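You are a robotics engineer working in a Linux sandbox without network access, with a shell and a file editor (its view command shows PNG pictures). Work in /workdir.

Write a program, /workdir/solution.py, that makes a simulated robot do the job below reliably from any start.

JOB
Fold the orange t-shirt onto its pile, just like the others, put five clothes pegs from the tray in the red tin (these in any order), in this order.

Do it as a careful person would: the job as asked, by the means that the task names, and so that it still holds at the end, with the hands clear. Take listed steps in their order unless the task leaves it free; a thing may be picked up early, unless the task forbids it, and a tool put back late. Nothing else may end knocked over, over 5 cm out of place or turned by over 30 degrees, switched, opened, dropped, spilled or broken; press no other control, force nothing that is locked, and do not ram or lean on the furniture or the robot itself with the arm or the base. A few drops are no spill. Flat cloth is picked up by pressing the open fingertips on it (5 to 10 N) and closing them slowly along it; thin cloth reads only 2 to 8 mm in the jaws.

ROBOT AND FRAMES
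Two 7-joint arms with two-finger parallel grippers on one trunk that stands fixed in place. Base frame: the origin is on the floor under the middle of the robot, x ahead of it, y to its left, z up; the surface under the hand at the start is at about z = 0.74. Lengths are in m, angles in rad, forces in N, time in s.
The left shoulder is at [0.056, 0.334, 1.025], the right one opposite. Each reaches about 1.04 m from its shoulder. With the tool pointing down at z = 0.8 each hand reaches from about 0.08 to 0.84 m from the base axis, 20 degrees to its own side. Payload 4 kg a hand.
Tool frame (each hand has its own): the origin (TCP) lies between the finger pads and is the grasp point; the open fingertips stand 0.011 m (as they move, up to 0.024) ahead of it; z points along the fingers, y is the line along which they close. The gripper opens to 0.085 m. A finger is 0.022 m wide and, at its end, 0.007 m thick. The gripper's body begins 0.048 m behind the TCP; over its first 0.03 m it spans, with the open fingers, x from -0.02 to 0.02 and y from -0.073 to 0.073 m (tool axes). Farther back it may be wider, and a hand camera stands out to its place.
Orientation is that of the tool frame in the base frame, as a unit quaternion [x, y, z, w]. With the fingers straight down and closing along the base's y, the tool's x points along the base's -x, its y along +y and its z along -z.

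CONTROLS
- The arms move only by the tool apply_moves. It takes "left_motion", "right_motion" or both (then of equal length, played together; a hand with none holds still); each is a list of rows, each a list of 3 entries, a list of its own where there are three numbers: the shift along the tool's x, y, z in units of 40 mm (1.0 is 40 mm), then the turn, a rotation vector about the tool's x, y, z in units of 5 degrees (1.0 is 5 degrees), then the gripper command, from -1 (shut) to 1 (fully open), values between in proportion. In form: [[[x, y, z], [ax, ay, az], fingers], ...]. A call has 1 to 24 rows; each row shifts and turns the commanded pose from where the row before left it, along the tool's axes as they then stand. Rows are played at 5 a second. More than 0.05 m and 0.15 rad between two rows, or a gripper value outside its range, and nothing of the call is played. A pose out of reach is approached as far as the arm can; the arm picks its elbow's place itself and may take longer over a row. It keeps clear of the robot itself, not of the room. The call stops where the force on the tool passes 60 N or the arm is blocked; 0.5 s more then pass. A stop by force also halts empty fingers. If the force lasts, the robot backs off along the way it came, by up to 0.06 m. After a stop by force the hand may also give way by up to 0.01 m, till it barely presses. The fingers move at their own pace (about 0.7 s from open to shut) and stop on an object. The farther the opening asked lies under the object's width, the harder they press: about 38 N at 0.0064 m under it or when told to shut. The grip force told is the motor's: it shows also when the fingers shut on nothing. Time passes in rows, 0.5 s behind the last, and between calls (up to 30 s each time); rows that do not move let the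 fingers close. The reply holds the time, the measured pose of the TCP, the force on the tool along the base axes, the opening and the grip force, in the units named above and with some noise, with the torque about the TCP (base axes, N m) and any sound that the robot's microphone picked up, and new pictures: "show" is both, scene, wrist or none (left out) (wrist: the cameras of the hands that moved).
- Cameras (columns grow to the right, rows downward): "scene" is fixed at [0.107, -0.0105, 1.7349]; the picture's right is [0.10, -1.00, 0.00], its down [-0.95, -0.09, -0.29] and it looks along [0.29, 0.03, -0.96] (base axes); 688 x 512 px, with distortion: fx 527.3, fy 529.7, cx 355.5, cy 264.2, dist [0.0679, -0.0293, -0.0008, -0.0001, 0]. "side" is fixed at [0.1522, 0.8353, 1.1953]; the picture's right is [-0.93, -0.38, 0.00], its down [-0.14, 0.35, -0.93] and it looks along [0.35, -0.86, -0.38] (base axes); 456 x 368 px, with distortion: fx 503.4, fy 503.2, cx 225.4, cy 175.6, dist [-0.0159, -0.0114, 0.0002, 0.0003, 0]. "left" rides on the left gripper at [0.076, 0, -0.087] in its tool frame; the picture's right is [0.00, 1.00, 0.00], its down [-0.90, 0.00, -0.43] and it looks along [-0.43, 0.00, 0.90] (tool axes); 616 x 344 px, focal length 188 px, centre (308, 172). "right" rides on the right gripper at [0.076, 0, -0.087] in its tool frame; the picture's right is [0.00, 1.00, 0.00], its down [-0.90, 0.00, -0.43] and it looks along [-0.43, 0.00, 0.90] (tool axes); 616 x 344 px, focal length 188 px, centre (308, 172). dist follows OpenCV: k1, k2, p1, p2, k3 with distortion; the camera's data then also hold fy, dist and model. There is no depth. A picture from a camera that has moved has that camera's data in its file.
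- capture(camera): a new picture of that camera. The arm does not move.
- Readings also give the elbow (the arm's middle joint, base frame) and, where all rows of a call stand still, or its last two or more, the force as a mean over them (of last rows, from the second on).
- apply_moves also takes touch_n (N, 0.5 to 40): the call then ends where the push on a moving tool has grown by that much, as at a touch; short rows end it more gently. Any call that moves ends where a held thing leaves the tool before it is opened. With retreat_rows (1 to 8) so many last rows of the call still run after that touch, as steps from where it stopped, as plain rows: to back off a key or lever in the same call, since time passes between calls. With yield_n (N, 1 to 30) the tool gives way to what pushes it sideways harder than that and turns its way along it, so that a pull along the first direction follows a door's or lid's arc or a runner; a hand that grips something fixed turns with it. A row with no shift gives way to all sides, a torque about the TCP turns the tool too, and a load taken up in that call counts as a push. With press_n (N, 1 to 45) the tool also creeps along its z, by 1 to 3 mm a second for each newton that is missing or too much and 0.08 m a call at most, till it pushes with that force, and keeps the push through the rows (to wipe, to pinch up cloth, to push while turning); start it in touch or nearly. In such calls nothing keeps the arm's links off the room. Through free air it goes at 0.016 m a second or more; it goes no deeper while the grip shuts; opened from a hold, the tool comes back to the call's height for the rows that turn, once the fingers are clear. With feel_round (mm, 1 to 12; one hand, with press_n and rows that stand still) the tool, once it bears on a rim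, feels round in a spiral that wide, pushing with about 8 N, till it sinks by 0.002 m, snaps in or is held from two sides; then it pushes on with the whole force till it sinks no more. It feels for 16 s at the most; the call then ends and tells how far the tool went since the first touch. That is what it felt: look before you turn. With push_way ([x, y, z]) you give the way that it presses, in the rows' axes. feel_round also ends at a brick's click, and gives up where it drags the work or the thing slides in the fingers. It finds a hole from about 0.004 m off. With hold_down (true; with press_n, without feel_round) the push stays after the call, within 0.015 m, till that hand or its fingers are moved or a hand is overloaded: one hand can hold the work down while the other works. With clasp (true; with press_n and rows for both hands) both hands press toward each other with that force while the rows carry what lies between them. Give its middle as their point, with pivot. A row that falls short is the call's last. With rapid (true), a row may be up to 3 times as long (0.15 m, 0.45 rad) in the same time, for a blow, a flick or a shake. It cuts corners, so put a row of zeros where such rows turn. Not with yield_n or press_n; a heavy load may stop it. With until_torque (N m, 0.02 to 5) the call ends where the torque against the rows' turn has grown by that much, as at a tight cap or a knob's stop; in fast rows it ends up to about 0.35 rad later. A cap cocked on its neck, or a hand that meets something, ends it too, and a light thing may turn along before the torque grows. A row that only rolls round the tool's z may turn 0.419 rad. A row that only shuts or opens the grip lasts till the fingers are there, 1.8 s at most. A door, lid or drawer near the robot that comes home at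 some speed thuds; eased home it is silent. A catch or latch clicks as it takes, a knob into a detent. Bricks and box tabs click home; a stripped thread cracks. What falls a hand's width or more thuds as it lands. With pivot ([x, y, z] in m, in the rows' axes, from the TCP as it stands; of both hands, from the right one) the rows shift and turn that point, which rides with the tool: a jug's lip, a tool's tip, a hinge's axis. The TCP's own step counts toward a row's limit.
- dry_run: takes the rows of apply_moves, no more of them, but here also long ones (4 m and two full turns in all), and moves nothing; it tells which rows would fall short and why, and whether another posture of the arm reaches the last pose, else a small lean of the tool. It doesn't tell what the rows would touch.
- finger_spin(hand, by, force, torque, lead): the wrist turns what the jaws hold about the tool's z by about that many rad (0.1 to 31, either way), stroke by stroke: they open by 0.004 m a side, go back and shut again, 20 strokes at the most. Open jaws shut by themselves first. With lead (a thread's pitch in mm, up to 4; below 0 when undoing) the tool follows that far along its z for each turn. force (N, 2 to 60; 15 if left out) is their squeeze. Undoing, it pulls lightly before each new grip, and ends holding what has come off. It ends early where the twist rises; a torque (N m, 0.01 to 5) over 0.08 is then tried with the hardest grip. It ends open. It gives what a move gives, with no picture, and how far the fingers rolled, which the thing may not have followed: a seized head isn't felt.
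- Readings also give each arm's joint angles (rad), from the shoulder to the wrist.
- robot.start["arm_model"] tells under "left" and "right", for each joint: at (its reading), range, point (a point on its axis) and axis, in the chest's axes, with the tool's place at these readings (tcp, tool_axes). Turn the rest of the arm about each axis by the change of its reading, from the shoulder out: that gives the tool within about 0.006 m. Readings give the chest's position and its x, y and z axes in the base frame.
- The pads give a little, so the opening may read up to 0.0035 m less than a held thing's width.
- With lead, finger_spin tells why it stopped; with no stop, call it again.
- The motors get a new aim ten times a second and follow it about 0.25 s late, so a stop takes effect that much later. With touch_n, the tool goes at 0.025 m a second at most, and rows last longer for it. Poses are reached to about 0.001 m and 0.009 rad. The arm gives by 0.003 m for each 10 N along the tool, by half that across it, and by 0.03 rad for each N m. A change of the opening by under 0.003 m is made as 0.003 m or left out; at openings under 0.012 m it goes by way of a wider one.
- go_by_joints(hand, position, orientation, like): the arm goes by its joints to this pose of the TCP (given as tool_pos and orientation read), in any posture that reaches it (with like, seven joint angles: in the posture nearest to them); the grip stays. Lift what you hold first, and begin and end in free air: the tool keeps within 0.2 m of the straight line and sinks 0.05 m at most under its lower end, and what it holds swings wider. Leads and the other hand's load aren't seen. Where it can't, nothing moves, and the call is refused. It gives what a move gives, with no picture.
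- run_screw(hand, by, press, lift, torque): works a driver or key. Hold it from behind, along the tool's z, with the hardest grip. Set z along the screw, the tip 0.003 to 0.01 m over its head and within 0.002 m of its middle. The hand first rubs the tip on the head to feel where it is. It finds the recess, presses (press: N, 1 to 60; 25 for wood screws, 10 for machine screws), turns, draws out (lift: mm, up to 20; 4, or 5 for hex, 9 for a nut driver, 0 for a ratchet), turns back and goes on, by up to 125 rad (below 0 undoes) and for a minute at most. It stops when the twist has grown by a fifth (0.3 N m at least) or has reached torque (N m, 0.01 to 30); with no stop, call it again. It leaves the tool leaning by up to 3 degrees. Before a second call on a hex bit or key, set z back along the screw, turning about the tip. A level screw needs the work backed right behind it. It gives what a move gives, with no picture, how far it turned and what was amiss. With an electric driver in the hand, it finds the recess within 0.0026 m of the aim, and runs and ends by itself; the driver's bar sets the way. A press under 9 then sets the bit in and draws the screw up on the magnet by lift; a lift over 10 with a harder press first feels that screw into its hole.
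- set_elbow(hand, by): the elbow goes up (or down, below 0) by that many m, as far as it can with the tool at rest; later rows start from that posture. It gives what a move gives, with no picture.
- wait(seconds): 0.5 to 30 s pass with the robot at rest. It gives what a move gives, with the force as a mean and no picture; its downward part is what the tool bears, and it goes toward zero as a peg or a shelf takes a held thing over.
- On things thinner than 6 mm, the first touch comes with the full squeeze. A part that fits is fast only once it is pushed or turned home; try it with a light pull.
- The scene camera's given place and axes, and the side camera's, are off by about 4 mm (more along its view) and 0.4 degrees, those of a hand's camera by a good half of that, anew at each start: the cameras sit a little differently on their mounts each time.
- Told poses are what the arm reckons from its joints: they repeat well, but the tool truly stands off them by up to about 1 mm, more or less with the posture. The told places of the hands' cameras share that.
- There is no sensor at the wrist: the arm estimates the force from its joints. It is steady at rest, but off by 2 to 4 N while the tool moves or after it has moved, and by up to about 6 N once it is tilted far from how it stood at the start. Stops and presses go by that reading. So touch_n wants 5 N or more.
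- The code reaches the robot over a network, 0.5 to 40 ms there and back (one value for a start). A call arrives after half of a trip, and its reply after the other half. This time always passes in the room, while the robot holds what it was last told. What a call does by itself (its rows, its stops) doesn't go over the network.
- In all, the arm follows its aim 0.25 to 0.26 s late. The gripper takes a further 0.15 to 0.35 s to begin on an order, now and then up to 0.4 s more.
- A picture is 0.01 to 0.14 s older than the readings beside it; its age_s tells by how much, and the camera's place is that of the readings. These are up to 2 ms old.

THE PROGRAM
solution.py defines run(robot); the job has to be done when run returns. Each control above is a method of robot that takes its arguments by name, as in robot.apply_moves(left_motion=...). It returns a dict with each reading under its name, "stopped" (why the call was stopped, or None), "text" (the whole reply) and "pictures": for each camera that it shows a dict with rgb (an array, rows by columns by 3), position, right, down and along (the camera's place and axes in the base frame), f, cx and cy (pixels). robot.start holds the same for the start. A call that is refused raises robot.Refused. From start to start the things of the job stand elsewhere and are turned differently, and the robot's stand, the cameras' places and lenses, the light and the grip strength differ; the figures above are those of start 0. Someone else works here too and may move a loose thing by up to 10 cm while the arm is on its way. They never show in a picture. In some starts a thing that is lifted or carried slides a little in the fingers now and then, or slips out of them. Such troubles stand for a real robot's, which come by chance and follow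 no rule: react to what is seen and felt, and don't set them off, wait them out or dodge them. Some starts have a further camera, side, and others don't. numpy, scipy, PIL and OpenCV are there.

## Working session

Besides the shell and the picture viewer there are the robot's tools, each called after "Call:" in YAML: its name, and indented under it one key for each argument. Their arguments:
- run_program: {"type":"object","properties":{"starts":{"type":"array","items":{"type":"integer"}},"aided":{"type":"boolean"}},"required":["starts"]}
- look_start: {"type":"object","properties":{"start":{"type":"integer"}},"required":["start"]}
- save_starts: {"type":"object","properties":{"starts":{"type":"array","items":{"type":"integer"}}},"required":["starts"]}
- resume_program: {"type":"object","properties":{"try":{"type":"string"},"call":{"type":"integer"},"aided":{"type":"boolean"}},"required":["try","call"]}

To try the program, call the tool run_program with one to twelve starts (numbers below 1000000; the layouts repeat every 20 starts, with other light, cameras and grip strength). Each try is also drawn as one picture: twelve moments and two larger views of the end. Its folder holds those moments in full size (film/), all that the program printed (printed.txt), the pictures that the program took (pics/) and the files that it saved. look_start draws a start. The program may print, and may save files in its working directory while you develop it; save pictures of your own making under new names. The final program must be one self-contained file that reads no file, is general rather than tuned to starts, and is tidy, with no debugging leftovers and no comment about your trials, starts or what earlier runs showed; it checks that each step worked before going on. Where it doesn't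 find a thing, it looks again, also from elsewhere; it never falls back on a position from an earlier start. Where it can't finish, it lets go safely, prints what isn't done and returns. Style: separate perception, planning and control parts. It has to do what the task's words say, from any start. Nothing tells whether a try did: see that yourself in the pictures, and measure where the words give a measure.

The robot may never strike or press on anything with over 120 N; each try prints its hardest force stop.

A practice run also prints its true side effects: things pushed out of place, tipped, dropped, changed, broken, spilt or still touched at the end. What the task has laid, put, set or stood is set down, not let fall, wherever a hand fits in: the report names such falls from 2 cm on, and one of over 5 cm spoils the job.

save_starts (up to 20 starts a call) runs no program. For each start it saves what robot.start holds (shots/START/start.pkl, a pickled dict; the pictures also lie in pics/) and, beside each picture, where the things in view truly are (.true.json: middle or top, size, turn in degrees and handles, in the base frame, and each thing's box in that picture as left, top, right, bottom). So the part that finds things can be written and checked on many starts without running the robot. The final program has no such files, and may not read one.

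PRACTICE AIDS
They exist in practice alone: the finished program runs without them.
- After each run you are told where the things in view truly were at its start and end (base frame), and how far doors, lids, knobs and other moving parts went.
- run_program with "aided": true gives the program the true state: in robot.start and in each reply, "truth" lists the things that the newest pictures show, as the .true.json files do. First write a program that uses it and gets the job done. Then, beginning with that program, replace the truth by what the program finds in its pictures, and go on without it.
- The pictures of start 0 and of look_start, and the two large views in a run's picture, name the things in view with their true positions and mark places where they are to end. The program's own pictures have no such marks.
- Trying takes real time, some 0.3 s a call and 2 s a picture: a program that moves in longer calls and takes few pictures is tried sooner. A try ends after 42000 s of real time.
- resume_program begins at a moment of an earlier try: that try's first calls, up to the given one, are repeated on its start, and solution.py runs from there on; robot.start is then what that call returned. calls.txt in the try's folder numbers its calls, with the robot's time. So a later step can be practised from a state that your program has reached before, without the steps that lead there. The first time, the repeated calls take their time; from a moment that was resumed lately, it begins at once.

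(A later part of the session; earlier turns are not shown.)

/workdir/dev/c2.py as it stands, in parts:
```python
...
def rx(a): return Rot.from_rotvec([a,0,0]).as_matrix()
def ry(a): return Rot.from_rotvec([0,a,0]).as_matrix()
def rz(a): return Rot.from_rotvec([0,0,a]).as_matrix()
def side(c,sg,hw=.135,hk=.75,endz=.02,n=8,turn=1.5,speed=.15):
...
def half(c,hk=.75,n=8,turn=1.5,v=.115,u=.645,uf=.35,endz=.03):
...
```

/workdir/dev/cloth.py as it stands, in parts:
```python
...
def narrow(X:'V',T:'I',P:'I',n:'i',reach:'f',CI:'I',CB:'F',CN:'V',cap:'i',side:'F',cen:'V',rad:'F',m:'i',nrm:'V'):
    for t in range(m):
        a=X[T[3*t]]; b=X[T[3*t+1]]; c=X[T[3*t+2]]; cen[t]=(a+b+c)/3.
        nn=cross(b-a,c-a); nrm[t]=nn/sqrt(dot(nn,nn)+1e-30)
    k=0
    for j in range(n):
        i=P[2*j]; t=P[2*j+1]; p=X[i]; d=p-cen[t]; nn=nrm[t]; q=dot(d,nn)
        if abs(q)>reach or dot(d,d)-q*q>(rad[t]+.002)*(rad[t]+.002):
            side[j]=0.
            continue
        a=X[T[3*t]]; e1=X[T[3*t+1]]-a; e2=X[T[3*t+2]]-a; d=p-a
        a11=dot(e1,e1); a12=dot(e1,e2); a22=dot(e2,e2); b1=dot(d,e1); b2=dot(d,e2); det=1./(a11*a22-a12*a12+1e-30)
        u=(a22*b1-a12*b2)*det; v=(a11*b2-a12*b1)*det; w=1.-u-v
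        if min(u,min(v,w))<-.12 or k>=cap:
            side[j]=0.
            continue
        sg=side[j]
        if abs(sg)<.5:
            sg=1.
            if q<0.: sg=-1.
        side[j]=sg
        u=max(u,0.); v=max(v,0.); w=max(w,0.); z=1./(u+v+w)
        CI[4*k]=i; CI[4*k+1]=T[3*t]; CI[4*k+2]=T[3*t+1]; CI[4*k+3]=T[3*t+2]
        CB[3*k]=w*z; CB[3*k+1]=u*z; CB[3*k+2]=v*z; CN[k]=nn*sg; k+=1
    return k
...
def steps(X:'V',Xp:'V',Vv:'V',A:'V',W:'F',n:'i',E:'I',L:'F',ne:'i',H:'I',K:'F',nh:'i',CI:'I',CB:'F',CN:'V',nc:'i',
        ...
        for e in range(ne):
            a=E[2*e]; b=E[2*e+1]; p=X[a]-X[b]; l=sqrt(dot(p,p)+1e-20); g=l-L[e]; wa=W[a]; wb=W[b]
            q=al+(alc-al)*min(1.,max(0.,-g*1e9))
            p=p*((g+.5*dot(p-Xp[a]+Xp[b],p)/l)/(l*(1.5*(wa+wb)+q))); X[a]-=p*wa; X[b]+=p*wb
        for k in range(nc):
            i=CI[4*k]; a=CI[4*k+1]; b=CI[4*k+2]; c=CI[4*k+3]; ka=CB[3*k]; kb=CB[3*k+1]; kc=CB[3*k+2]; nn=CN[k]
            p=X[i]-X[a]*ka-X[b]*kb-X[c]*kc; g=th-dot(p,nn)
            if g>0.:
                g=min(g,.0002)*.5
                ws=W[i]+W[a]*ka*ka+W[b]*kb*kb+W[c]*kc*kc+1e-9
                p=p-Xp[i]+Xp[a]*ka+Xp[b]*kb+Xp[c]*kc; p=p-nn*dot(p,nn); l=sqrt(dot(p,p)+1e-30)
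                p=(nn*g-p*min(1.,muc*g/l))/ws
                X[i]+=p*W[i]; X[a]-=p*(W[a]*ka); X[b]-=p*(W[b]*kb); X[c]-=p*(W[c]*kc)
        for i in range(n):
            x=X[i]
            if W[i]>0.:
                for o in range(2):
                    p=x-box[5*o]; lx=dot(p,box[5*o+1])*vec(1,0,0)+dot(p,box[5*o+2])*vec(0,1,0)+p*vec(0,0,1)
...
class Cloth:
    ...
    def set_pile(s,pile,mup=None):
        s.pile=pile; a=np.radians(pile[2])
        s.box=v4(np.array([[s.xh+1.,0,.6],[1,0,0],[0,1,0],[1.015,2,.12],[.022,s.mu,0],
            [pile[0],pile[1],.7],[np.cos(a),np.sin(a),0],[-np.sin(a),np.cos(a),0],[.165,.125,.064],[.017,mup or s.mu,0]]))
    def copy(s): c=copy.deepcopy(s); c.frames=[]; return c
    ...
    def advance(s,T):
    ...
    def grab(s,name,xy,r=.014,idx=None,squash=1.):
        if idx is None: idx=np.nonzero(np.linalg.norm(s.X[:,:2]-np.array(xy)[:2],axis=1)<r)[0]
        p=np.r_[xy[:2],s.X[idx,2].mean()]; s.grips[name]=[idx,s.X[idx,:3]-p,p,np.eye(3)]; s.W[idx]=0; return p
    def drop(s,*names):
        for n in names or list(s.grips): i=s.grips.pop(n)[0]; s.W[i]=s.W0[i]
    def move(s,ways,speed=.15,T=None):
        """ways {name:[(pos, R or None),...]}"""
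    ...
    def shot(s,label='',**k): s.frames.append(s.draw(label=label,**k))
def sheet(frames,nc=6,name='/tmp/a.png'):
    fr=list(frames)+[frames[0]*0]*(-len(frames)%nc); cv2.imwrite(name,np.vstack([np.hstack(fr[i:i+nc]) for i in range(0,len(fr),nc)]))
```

View /tmp/a.png

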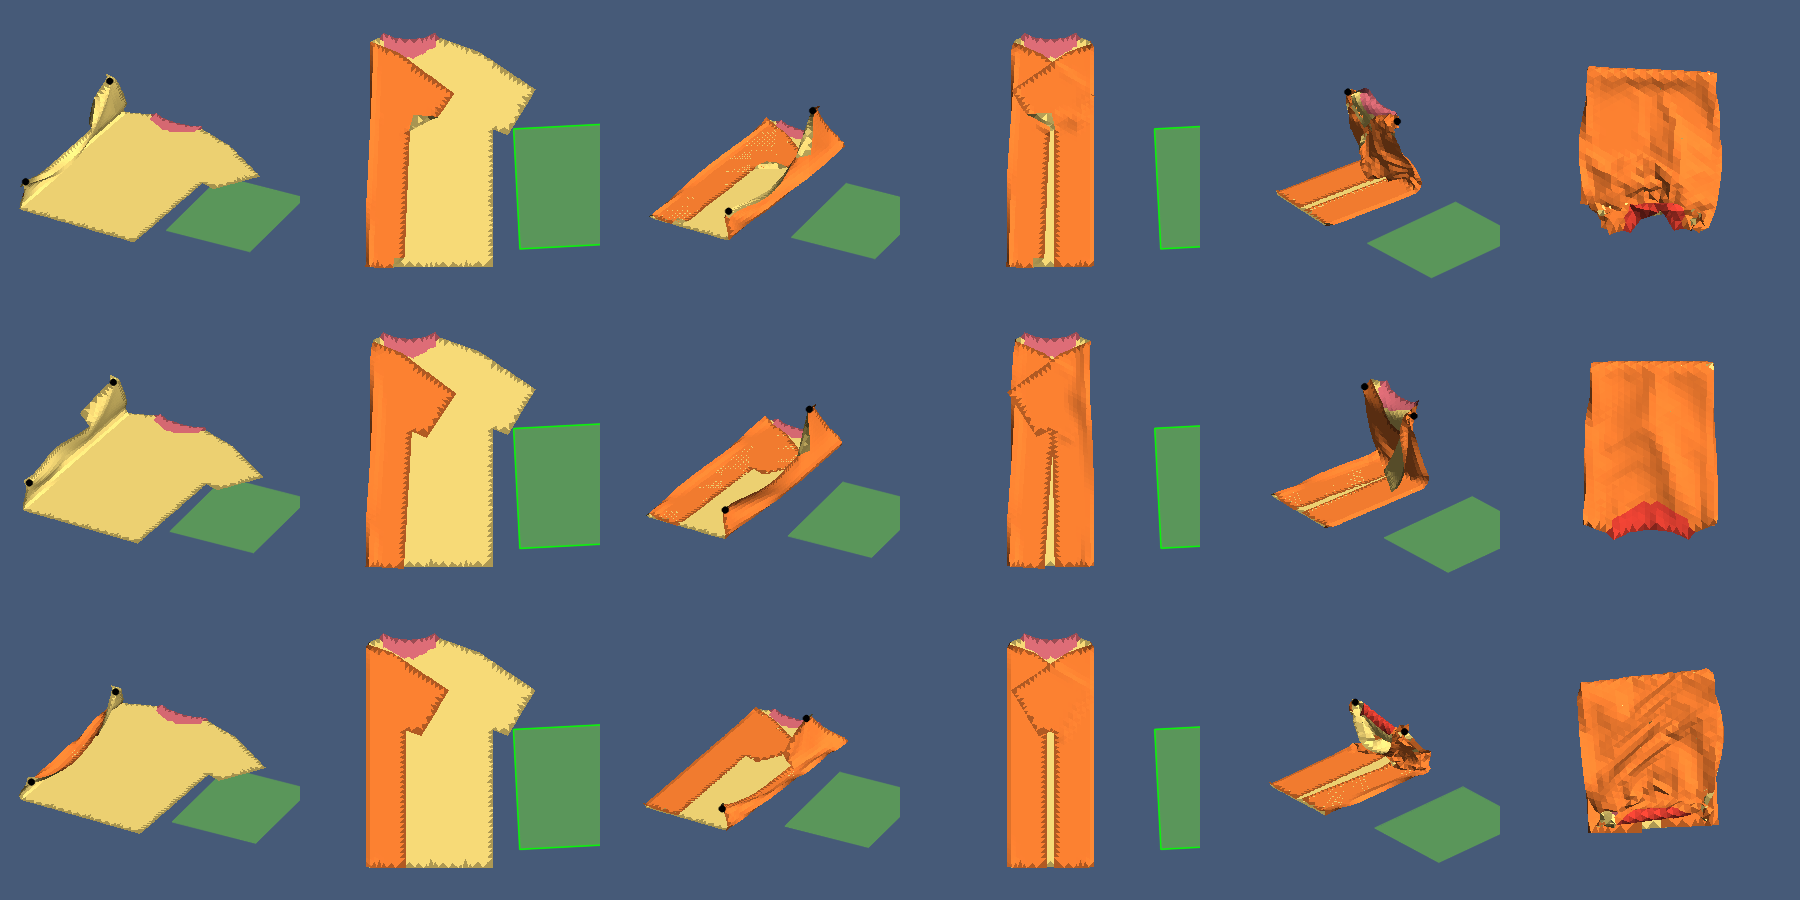

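```bash
cd /workdir/dev; sed -i 's/        if abs(sg)<.5:/        if abs(sg)<.5 or q*sg<-.001:/' cloth.py; cat > c3.py <<'E'
from c2 import *
from multiprocessing import Pool
def job(a):
    D,mode=a
    c=pickle.load(open('packet_2e-05.pkl','rb')); c.K*=np.sqrt(D/2e-5); c.advance(.3)
    X=c.X; x0,x1=X[:,0].min(),X[:,0].max(); px,py,_=c.pile; c.set_pile((px,py,0))
    if mode=='F':
        p=c.grab('r',np.array([x1-.015,c.yc]),r=.018)
        c.move({'r':[([p[0]-.05,p[1],.95],ry(-1.)),([p[0]-.17,p[1],1.17],ry(-1.57))]}); c.shot(az=20,el=15,span=.6)
        c.move({'r':[([px,py+.2,1.17],rz(-1.57)@ry(-1.57)),([px+.19,py,1.17],rz(-3.14)@ry(-1.57))]}); c.advance(.5); c.shot(az=160,el=15,span=.6)
        R=rz(-3.14)
        c.move({'r':[([px+.19,py,1.12],R@ry(-1.57)),([px+.02,py,.97],R@ry(-.9))]}); c.shot(az=130,el=25,span=.6)
        c.move({'r':[([px-.12,py,.85],R@ry(-.4)),([px-.165,py,.80],R@ry(-.1))]})
    else:
        p=c.grab('r',np.array([x0+.035,c.yc]),r=.02)
        c.move({'r':[([p[0]+.05,p[1],.95],ry(1.)),([p[0]+.17,p[1],1.17],ry(1.57))]}); c.shot(az=20,el=15,span=.6)
        c.move({'r':[([px,py+.2,1.17],rz(1.57)@ry(1.57)),([px-.19,py,1.17],rz(3.14)@ry(1.57))]}); c.advance(.5); c.shot(az=160,el=15,span=.6)
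        R=rz(3.14)
        c.move({'r':[([px-.19,py,1.11],R@ry(1.57)),([px-.02,py,.96],R@ry(.9))]}); c.shot(az=50,el=25,span=.6)
        c.move({'r':[([px+.11,py,.85],R@ry(.4)),([px+.145,py,.80],R@ry(.1))]})
    c.shot(az=130,el=25,span=.6); c.drop(); c.advance(.5); c.shot(span=.6,label=str(a)); c.shot(az=130,el=25,span=.6)
    return c.frames
with Pool(2) as p: sheet(sum(p.map(job,[(2e-5,'F'),(2e-5,'C'),(6e-6,'F'),(6e-6,'C')]),[]))
E
time python3 c3.py
```

```text
real	0m28.395s
user	0m55.326s
sys	0m0.574s
```

View /tmp/a.png

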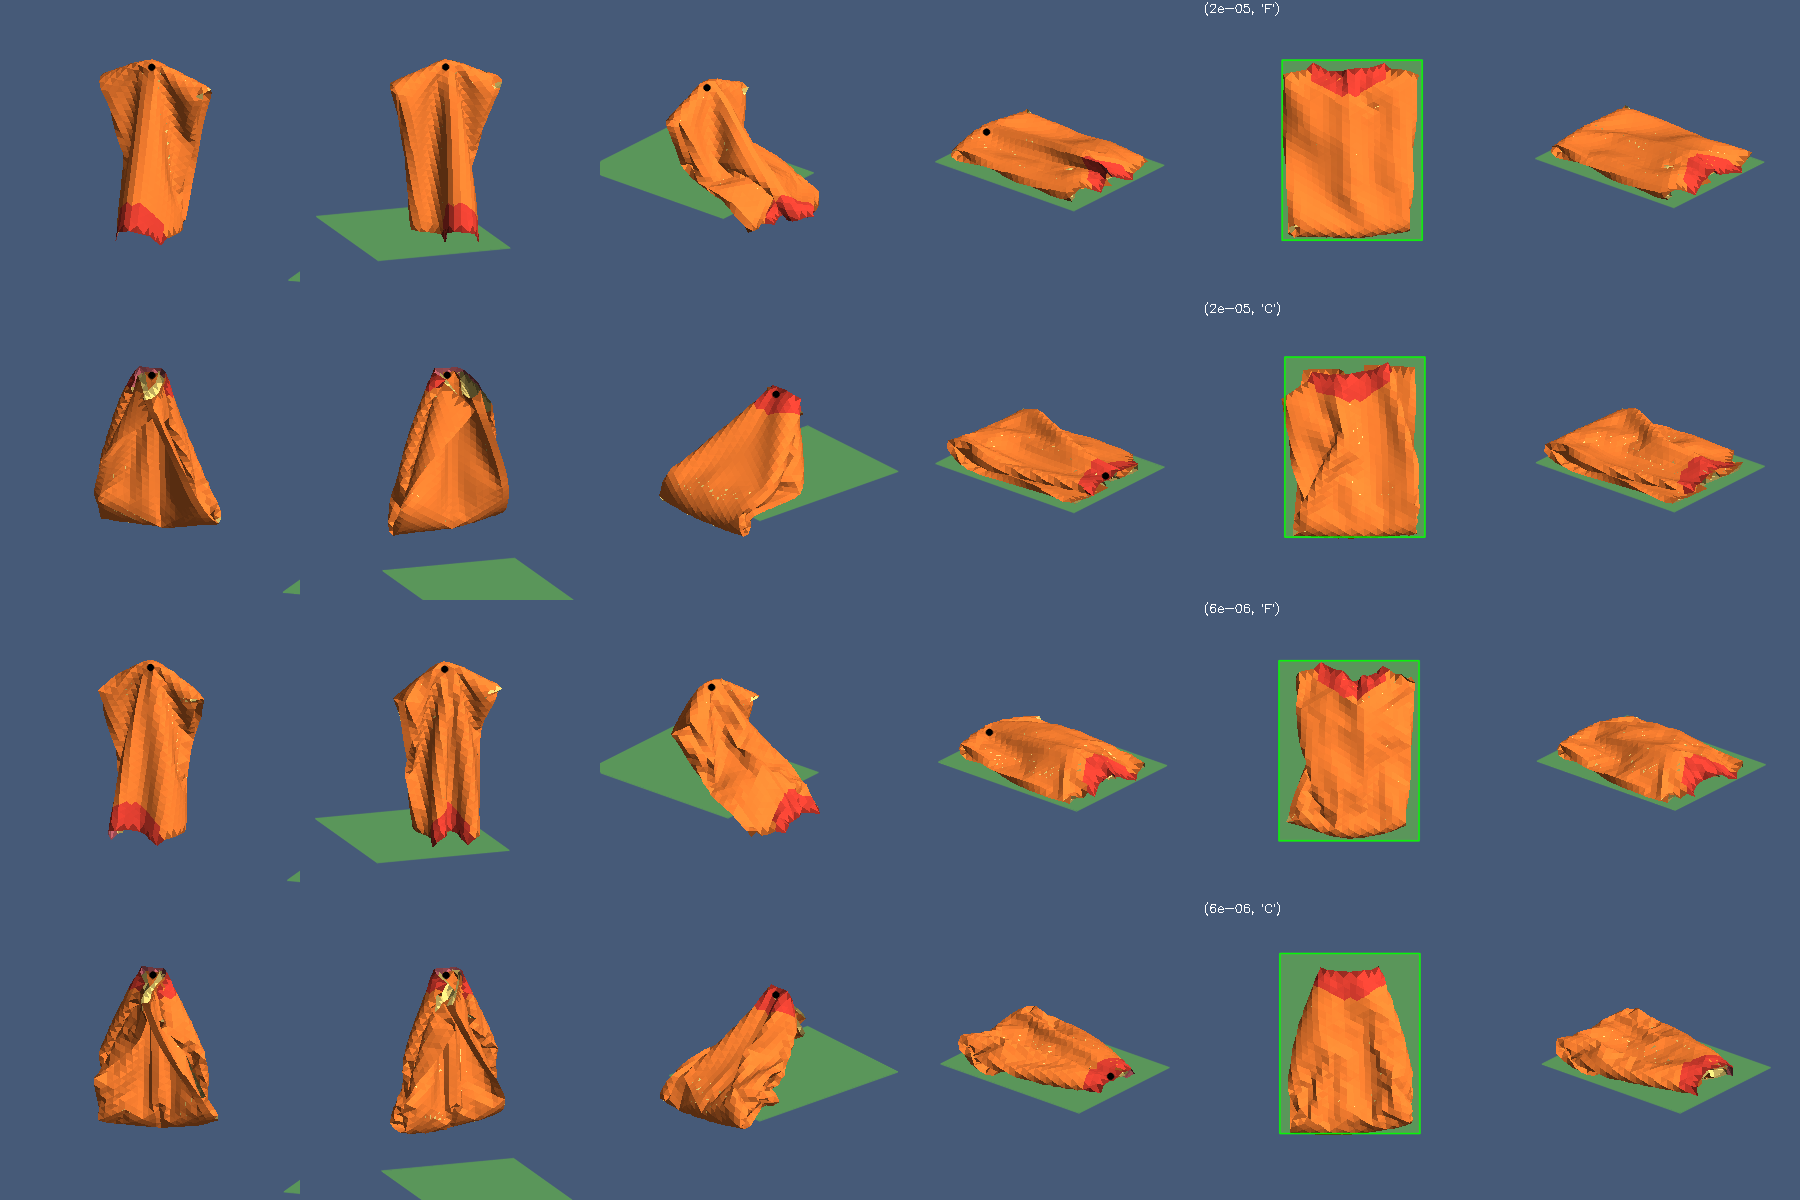

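```bash
cd /workdir/dev; cat > c4.py <<'E'
from c2 import *
from multiprocessing import Pool
def flip(c,sg,uf=.6,hw=.135,shift=0.,n=10):
    """the flap on side sg lies folded; roll the body over toward -sg"""
    ways={}
    for h,u in (('n',.03),('f',uf)):
        p=c.grab(h,np.array([c.xh+u,c.yc+sg*(hw-.02)]),r=.016); r=2*hw-.02; w=[]
        for k in range(1,n+1):
            a=np.pi*k/n
            w.append(([p[0],c.yc+sg*(-hw+r*np.cos(a)),.745+.85*r*np.sin(a)+.02*k/n],rx(sg*2.*k/n)))
        ways[h]=w
    c.move({h:w[:n//2] for h,w in ways.items()}); c.shot(az=30,el=30)
    c.move({h:w[n//2:] for h,w in ways.items()}); c.drop(); c.advance(.4); c.shot()
    c.X[:,1]+=sg*2*hw
def midlift(c,u=.35,v=.115):
    ps={h:c.grab(h,np.array([c.xh+u,c.yc+sg*v]),r=.016) for h,sg in(('l',1),('r',-1))}
    c.move({h:[p+[0,0,.37]] for h,p in ps.items()}); c.advance(.3); c.shot(az=60,el=15,span=.6)
    c.move({h:[p+[0,0,.35],p+[-.07,0,.26],p+[-.2,0,.14],p+[-.33,0,.03]] for h,p in ps.items()}); c.drop(); c.advance(.4); c.shot(span=.6)
def job(a):
    D,uf=a
    c=Cloth(D=D,xh=.233,yc=-.2,pile=(.473,-1.662,3),th=.004)
    side(c,1,hk=.6); c.frames=c.frames[1:]; flip(c,1,uf); pickle.dump(c.copy(),open(f'up_{D}.pkl','wb')); midlift(c); c.shot(az=130,el=25,span=.6,label=str(a))
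    pickle.dump(c.copy(),open(f'pk2_{D}.pkl','wb'))
    return c.frames
if __name__=='__main__':
  with Pool(2) as p: sheet(sum(p.map(job,[(2e-5,.55),(1e-5,.55),(2.1e-5,.63),(1.1e-5,.63)]),[]))
E
time python3 c4.py
```

```text
/workdir/dev/cloth.py:146: RuntimeWarning: Mean of empty slice.
  p=np.r_[xy[:2],s.X[idx,2].mean()]; s.grips[name]=[idx,s.X[idx,:3]-p,p,np.eye(3)]; s.W[idx]=0; return p
numpy/_core/_methods.py:144: RuntimeWarning: invalid value encountered in scalar divide
  ret = ret.dtype.type(ret / rcount)
/workdir/dev/cloth.py:146: RuntimeWarning: Mean of empty slice.
  p=np.r_[xy[:2],s.X[idx,2].mean()]; s.grips[name]=[idx,s.X[idx,:3]-p,p,np.eye(3)]; s.W[idx]=0; return p
numpy/_core/_methods.py:144: RuntimeWarning: invalid value encountered in scalar divide
  ret = ret.dtype.type(ret / rcount)
multiprocessing.pool.RemoteTraceback: 
"""
Traceback (most recent call last):
  File "/workdir/dev/c4.py", line 22, in job
    side(c,1,hk=.6); c.frames=c.frames[1:]; flip(c,1,uf); pickle.dump(c.copy(),open(f'up_{D}.pkl','wb')); midlift(c); c.shot(az=130,el=25,span=.6,label=str(a))
                                                                                                          ~~~~~~~^^^
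  File "/workdir/dev/c4.py", line 17, in midlift
    c.move({h:[p+[0,0,.37]] for h,p in ps.items()}); c.advance(.3); c.shot(az=60,el=15,span=.6)
    ~~~~~~^^^^^^^^^^^^^^^^^^^^^^^^^^^^^^^^^^^^^^^^^
  File "/workdir/dev/cloth.py", line 156, in move
    t=T or max(max(np.linalg.norm(b-a)/speed,np.linalg.norm(r)/(5*speed)) for a,b,_,r in seg.values()); n=max(1,int(round(t/.03)))
                                                                                                                    ~~~~~^^^^^^^
ValueError: cannot convert float NaN to integer
"""

The above exception was the direct cause of the following exception:

Traceback (most recent call last):
  File "/workdir/dev/c4.py", line 26, in <module>
    with Pool(2) as p: sheet(sum(p.map(job,[(2e-5,.55),(1e-5,.55),(2.1e-5,.63),(1.1e-5,.63)]),[]))
                                 ~~~~~^^^^^^^^^^^^^^^^^^^^^^^^^^^^^^^^^^^^^^^^^^^^^^^^^^^^^^^
ValueError: cannot convert float NaN to integer

real	0m38.651s
user	1m10.291s
sys	0m0.829s
```

View /tmp/a.png

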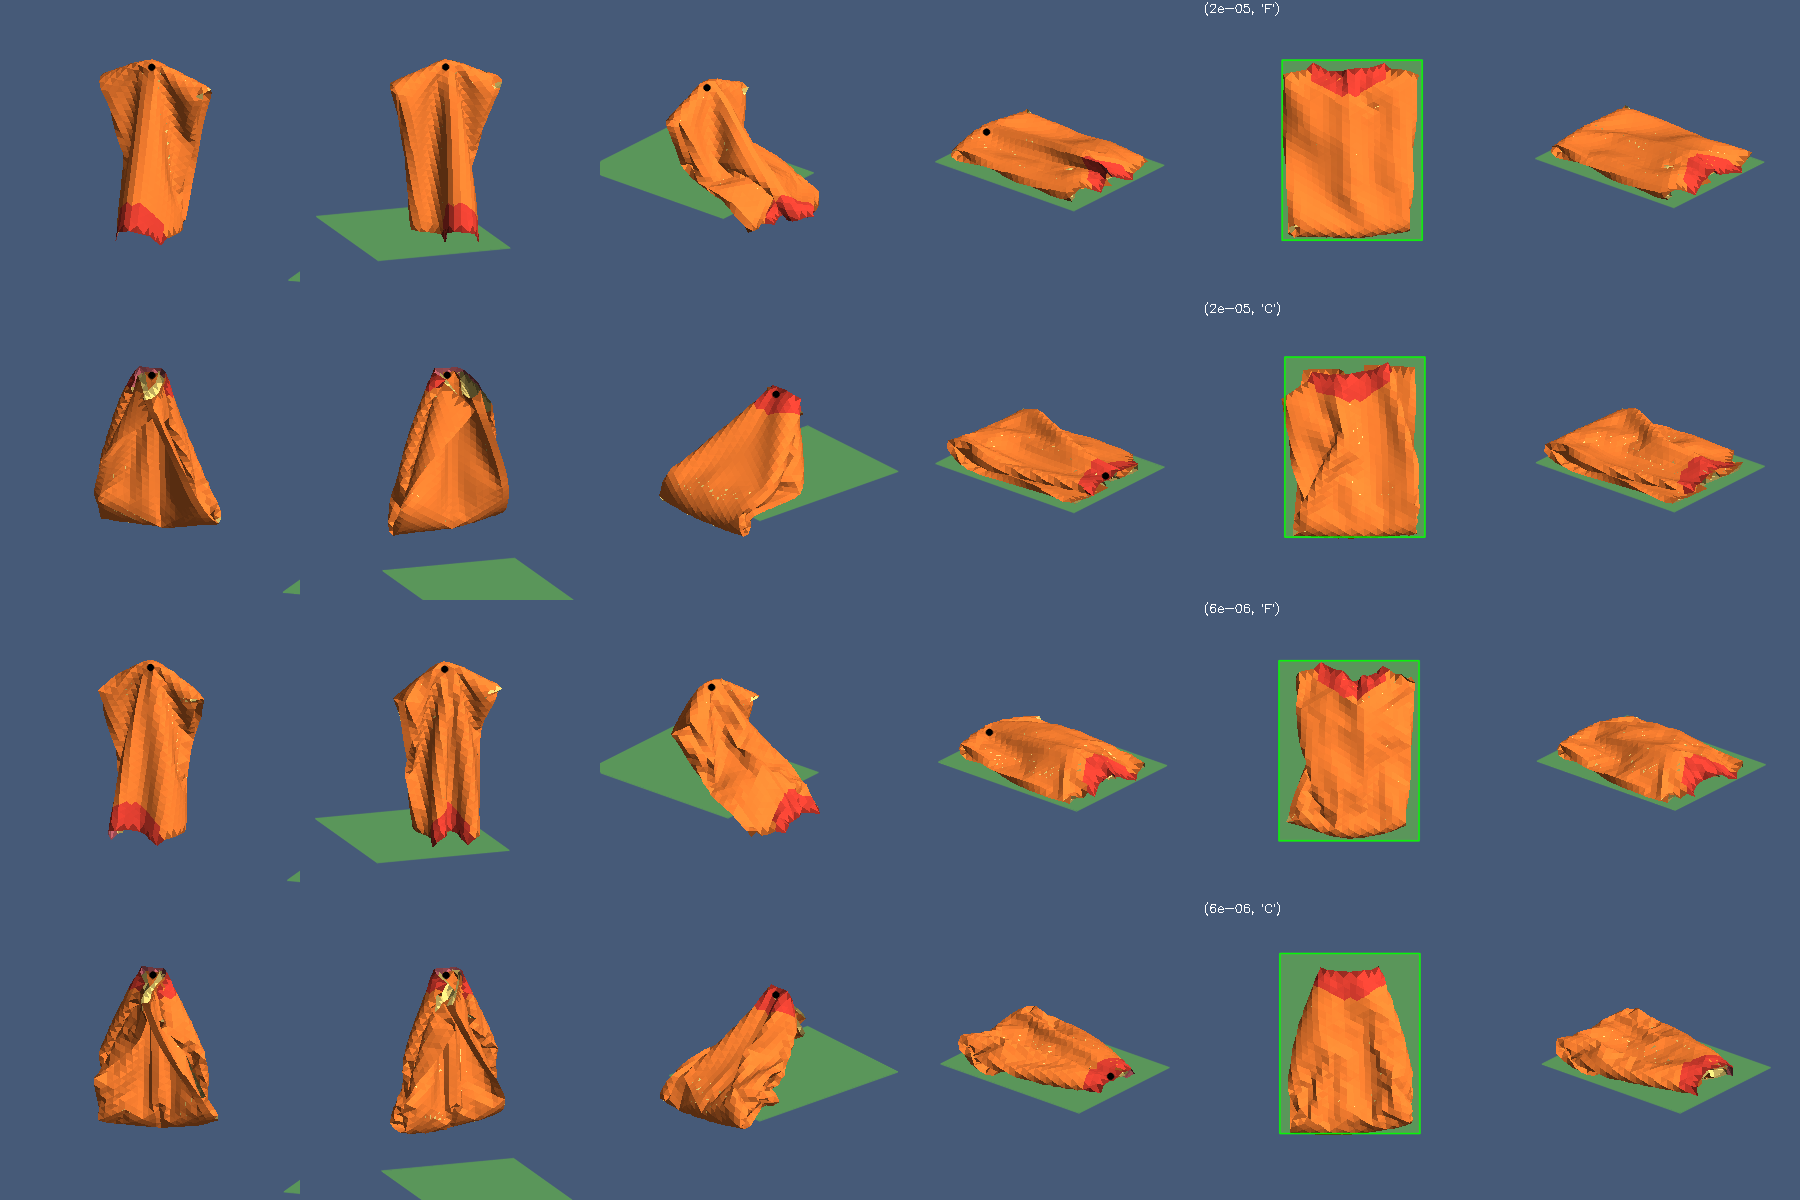

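```bash
cd /workdir/dev; python3 - <<'E'
s=open('c4.py').read()
s=s.replace("ps={h:c.grab(h,np.array([c.xh+u,c.yc+sg*v]),r=.016) for h,sg in(('l',1),('r',-1))}","Y=c.X[abs(c.X[:,0]-c.xh-u)<.015,1]; ps={h:c.grab(h,np.array([c.xh+u,y]),r=.016) for h,y in(('l',Y.max()-.018),('r',Y.min()+.018))}")
open('c4.py','w').write(s)
E
time python3 c4.py 2>&1 | tail -3
```

```text
real	0m48.002s
user	1m26.785s
sys	0m0.836s
```

View /tmp/a.png

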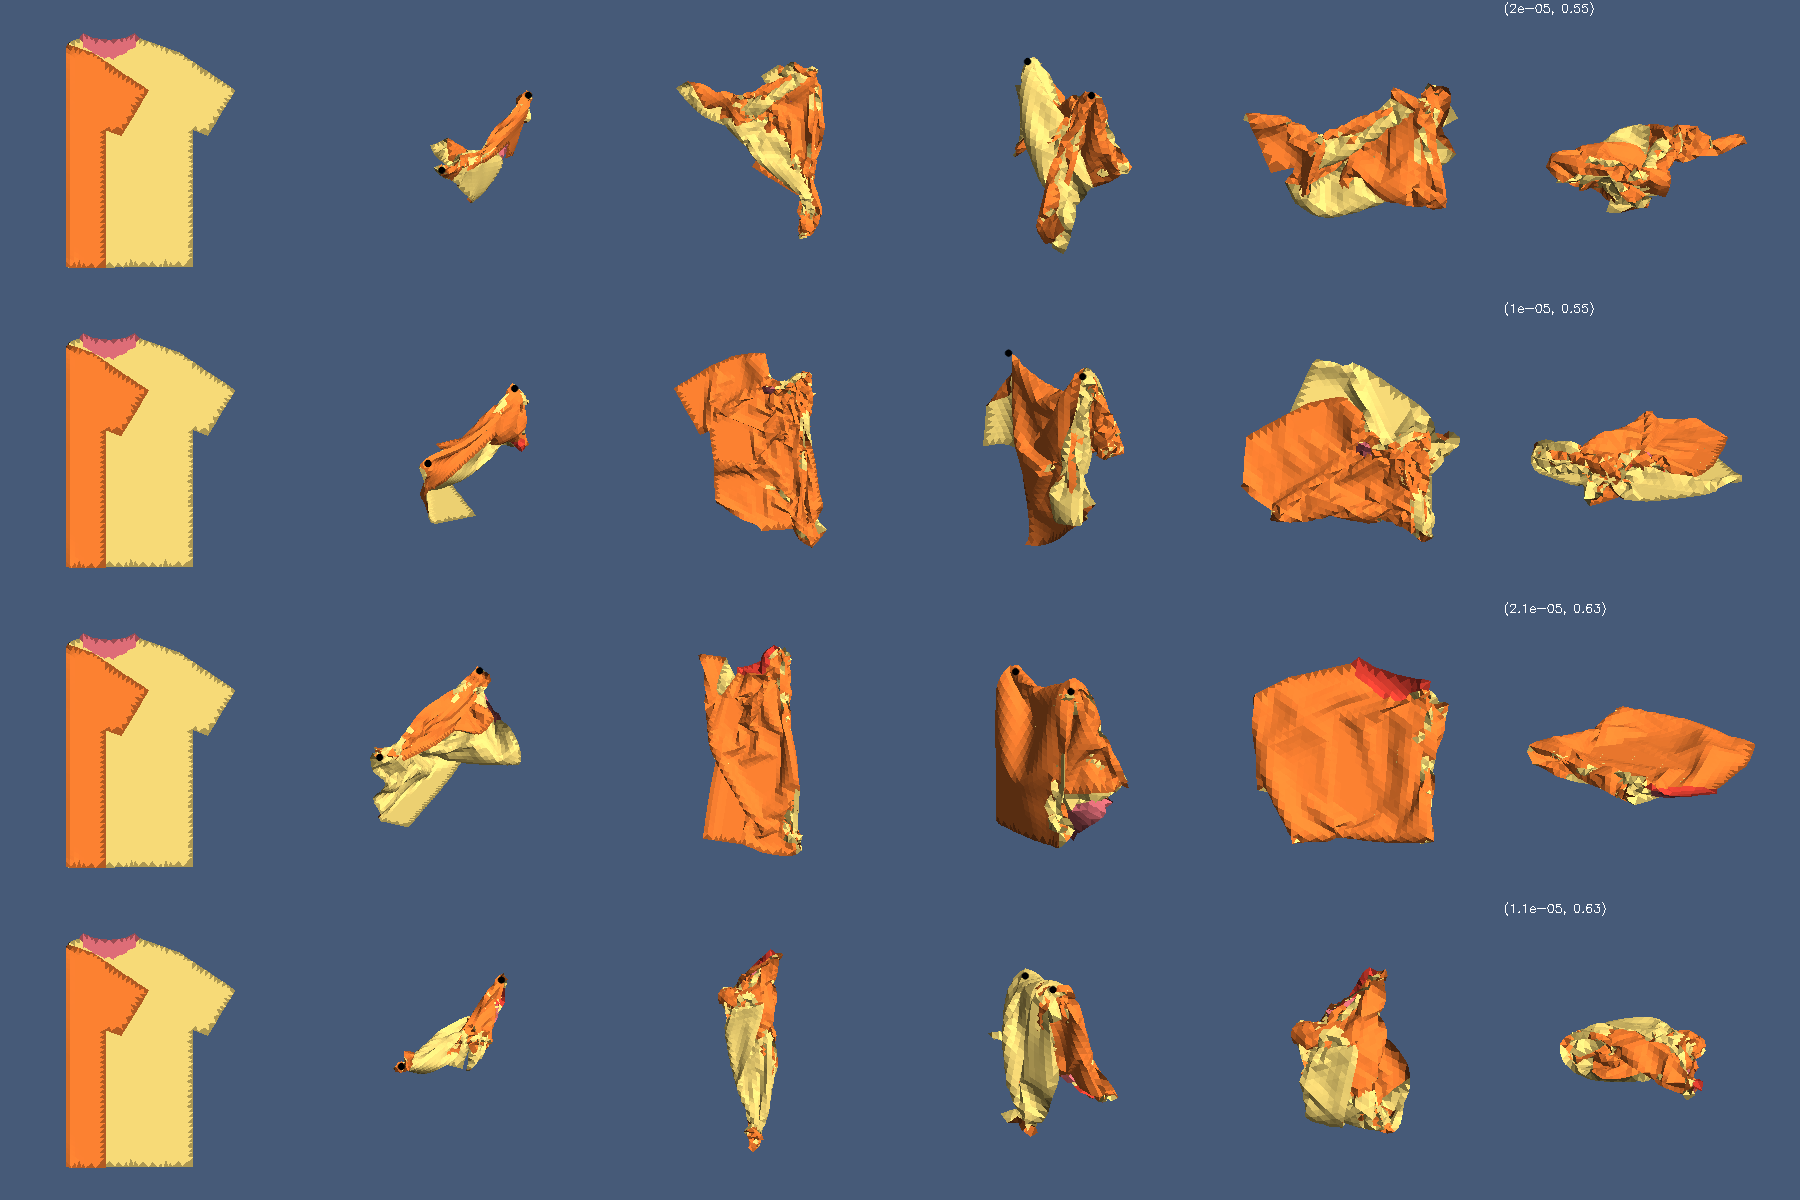

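```bash
cd /workdir/dev; python3 - <<'E'
s=open('cloth.py').read()
s=s.replace("ws=W[i]+W[a]*ka*ka+W[b]*kb*kb+W[c]*kc*kc+1e-9","ws=max(W[i]+W[a]*ka*ka+W[b]*kb*kb+W[c]*kc*kc,14000.)")
s=s.replace("""                g=min(g,.0002)*.5
""","""                dv=dot(p-Xp[i]+Xp[a]*ka+Xp[b]*kb+Xp[c]*kc,nn)
                g=max(0.,min(g*.5,min(g*.05,.00002)-dv*.7))
""")
open('cloth.py','w').write(s)
E
grep -n "dv=" cloth.py; time python3 c4.py 2>&1 | tail -3
```

```text
76:                dv=dot(p-Xp[i]+Xp[a]*ka+Xp[b]*kb+Xp[c]*kc,nn)
real	0m30.094s
user	0m56.158s
sys	0m0.390s
```

View /tmp/a.png

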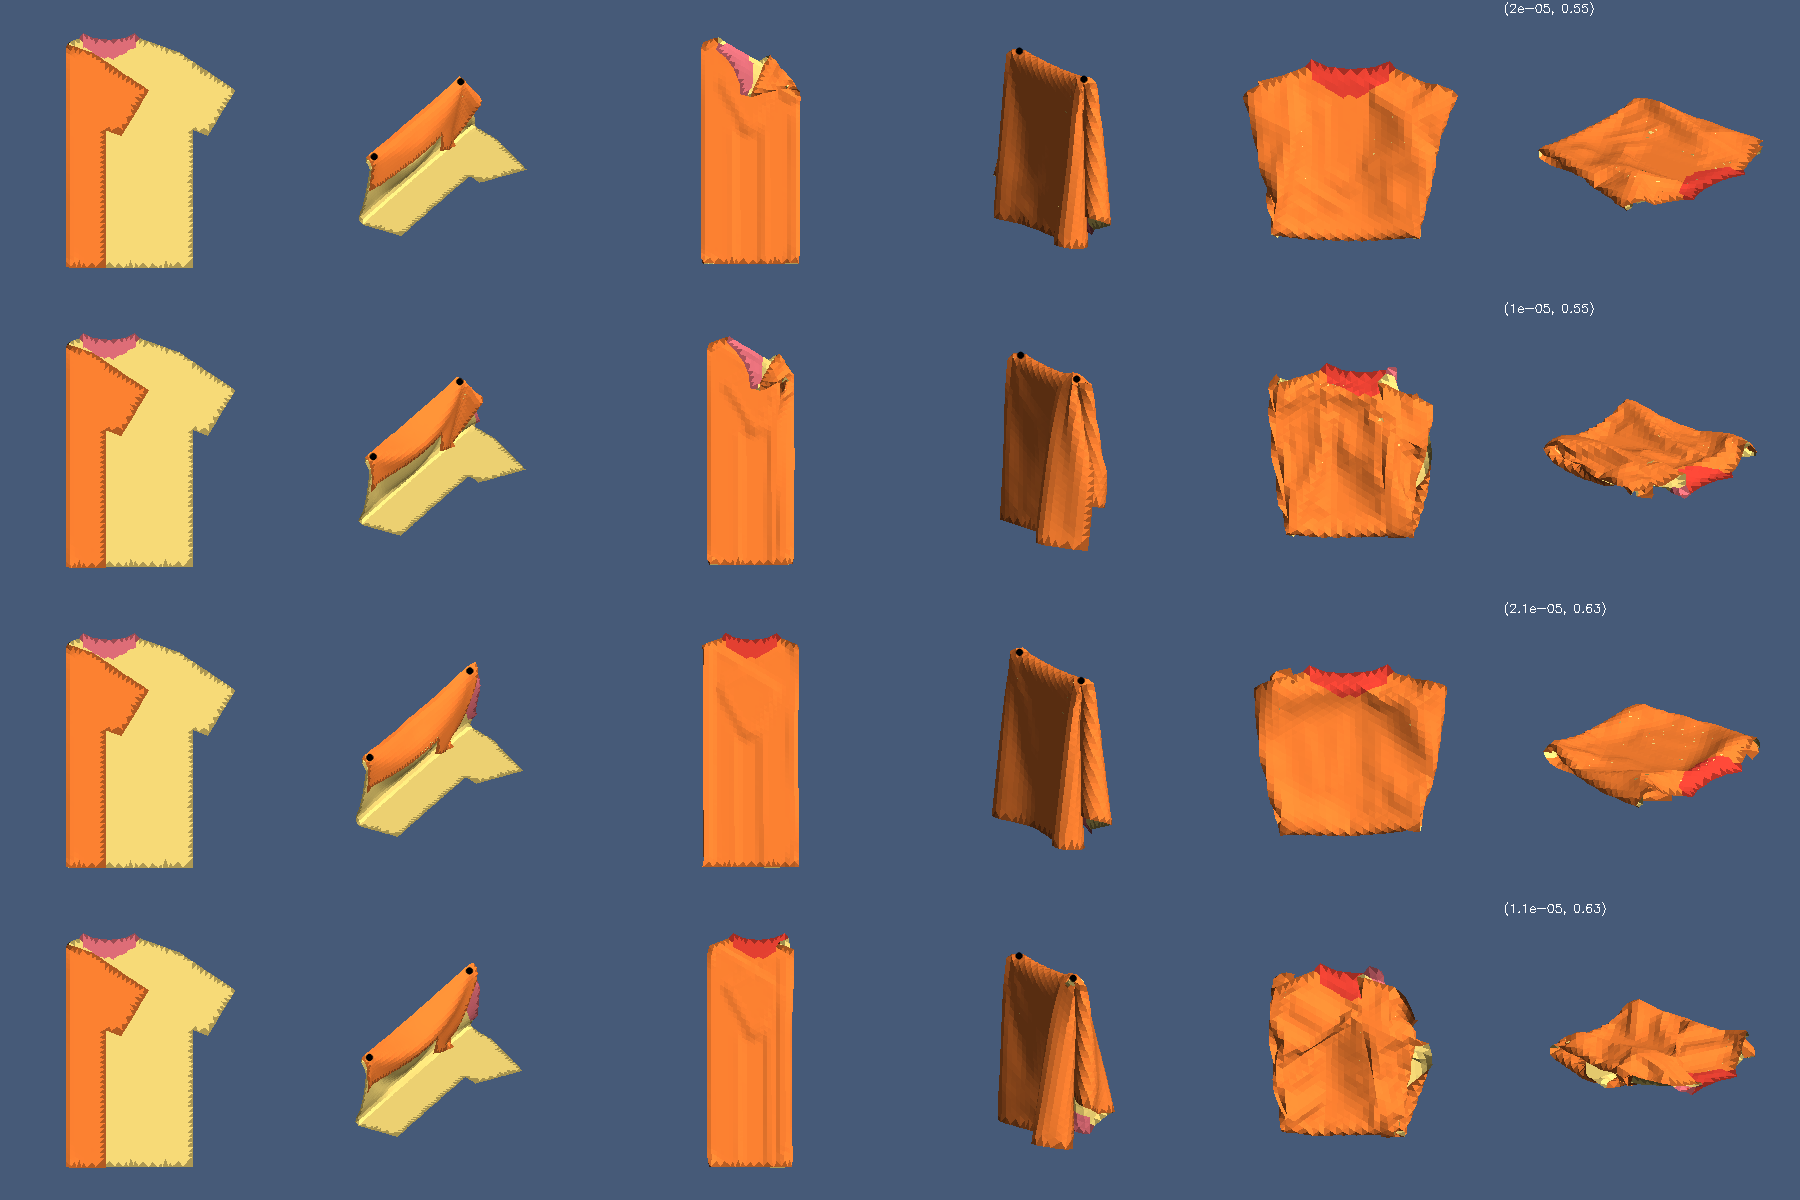

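```bash
cd /workdir/dev; cat > c5.py <<'E'
from c2 import *
from multiprocessing import Pool
def mk(D):
    c=Cloth(D=D,xh=.233,yc=-.2,pile=(.473,-.662,0),th=.004)
    side(c,1,hk=.6); side(c,-1,hk=.6); pickle.dump(c.copy(),open(f'strip_{D}.pkl','wb')); half(c,hk=.85); pickle.dump(c.copy(),open(f'packet_{D}.pkl','wb'))
    return c.frames[-3:]
def place(c,x,y,deg):
    m=(c.X[:,:2].min(0)+c.X[:,:2].max(0))/2; R=rz(np.radians(deg))
    c.X[:,:3]=(c.X[:,:3]-np.r_[m,0])@R.T+[x,y,0]; c.V[:]=0; c.Xb=None
def job(a):
    D,mode=a
    c=pickle.load(open(f'packet_{D}.pkl','rb')); px,py,_=c.pile
    if mode=='side':
        place(c,px,py+.36,180); p=c.grab('r',np.array([px,c.X[abs(c.X[:,0]-px)<.02,1].min()+.02]),r=.018)
        c.move({'r':[p+[0,-.02,.1],[px,py+.03,.85]]}); c.shot(az=130,el=30,span=.6); c.move({'r':[[px,py-.115,.80]]})
    elif mode=='F':
        place(c,px+.17,py+.40,-90); p=c.grab('r',np.array([px+.17,c.X[:,1].min()+.02]),r=.018)
        c.move({'r':[p+[0.,-.02,.12],([px+.22,py-.05,.88],rz(-.4)),([px+.1,py-.07,.88],rz(-1.2))]}); c.shot(az=130,el=30,span=.6); c.move({'r':[([px-.05,py-.03,.86],rz(-1.57)),[px-.155,py,.80]]})
    elif mode=='corner':
        place(c,px+.25,py+.36,180); p=c.grab('r',c.X[:,:2].min(0)+.025,r=.018); q=np.array([px-.15,py-.11,.8])
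        c.move({'r':[p+[-.01,-.01,.08],(p+q)/2+[0,0,.08]]}); c.shot(az=130,el=30,span=.6); c.move({'r':[q]})
    c.drop(); c.advance(.5); c.shot(span=.6,label=str(a)); c.shot(az=130,el=25,span=.6)
    return c.frames
if __name__=='__main__':
  with Pool(2) as p:
    A=p.map(mk,[2e-5,7e-6]); B=p.map(job,[(D,m) for m in('side','F','corner') for D in(2e-5,7e-6)])
    sheet(sum(A+B,[]))
E
time python3 c5.py 2>&1 | tail -3
```

```text
real	0m38.825s
user	1m15.472s
sys	0m1.046s
```

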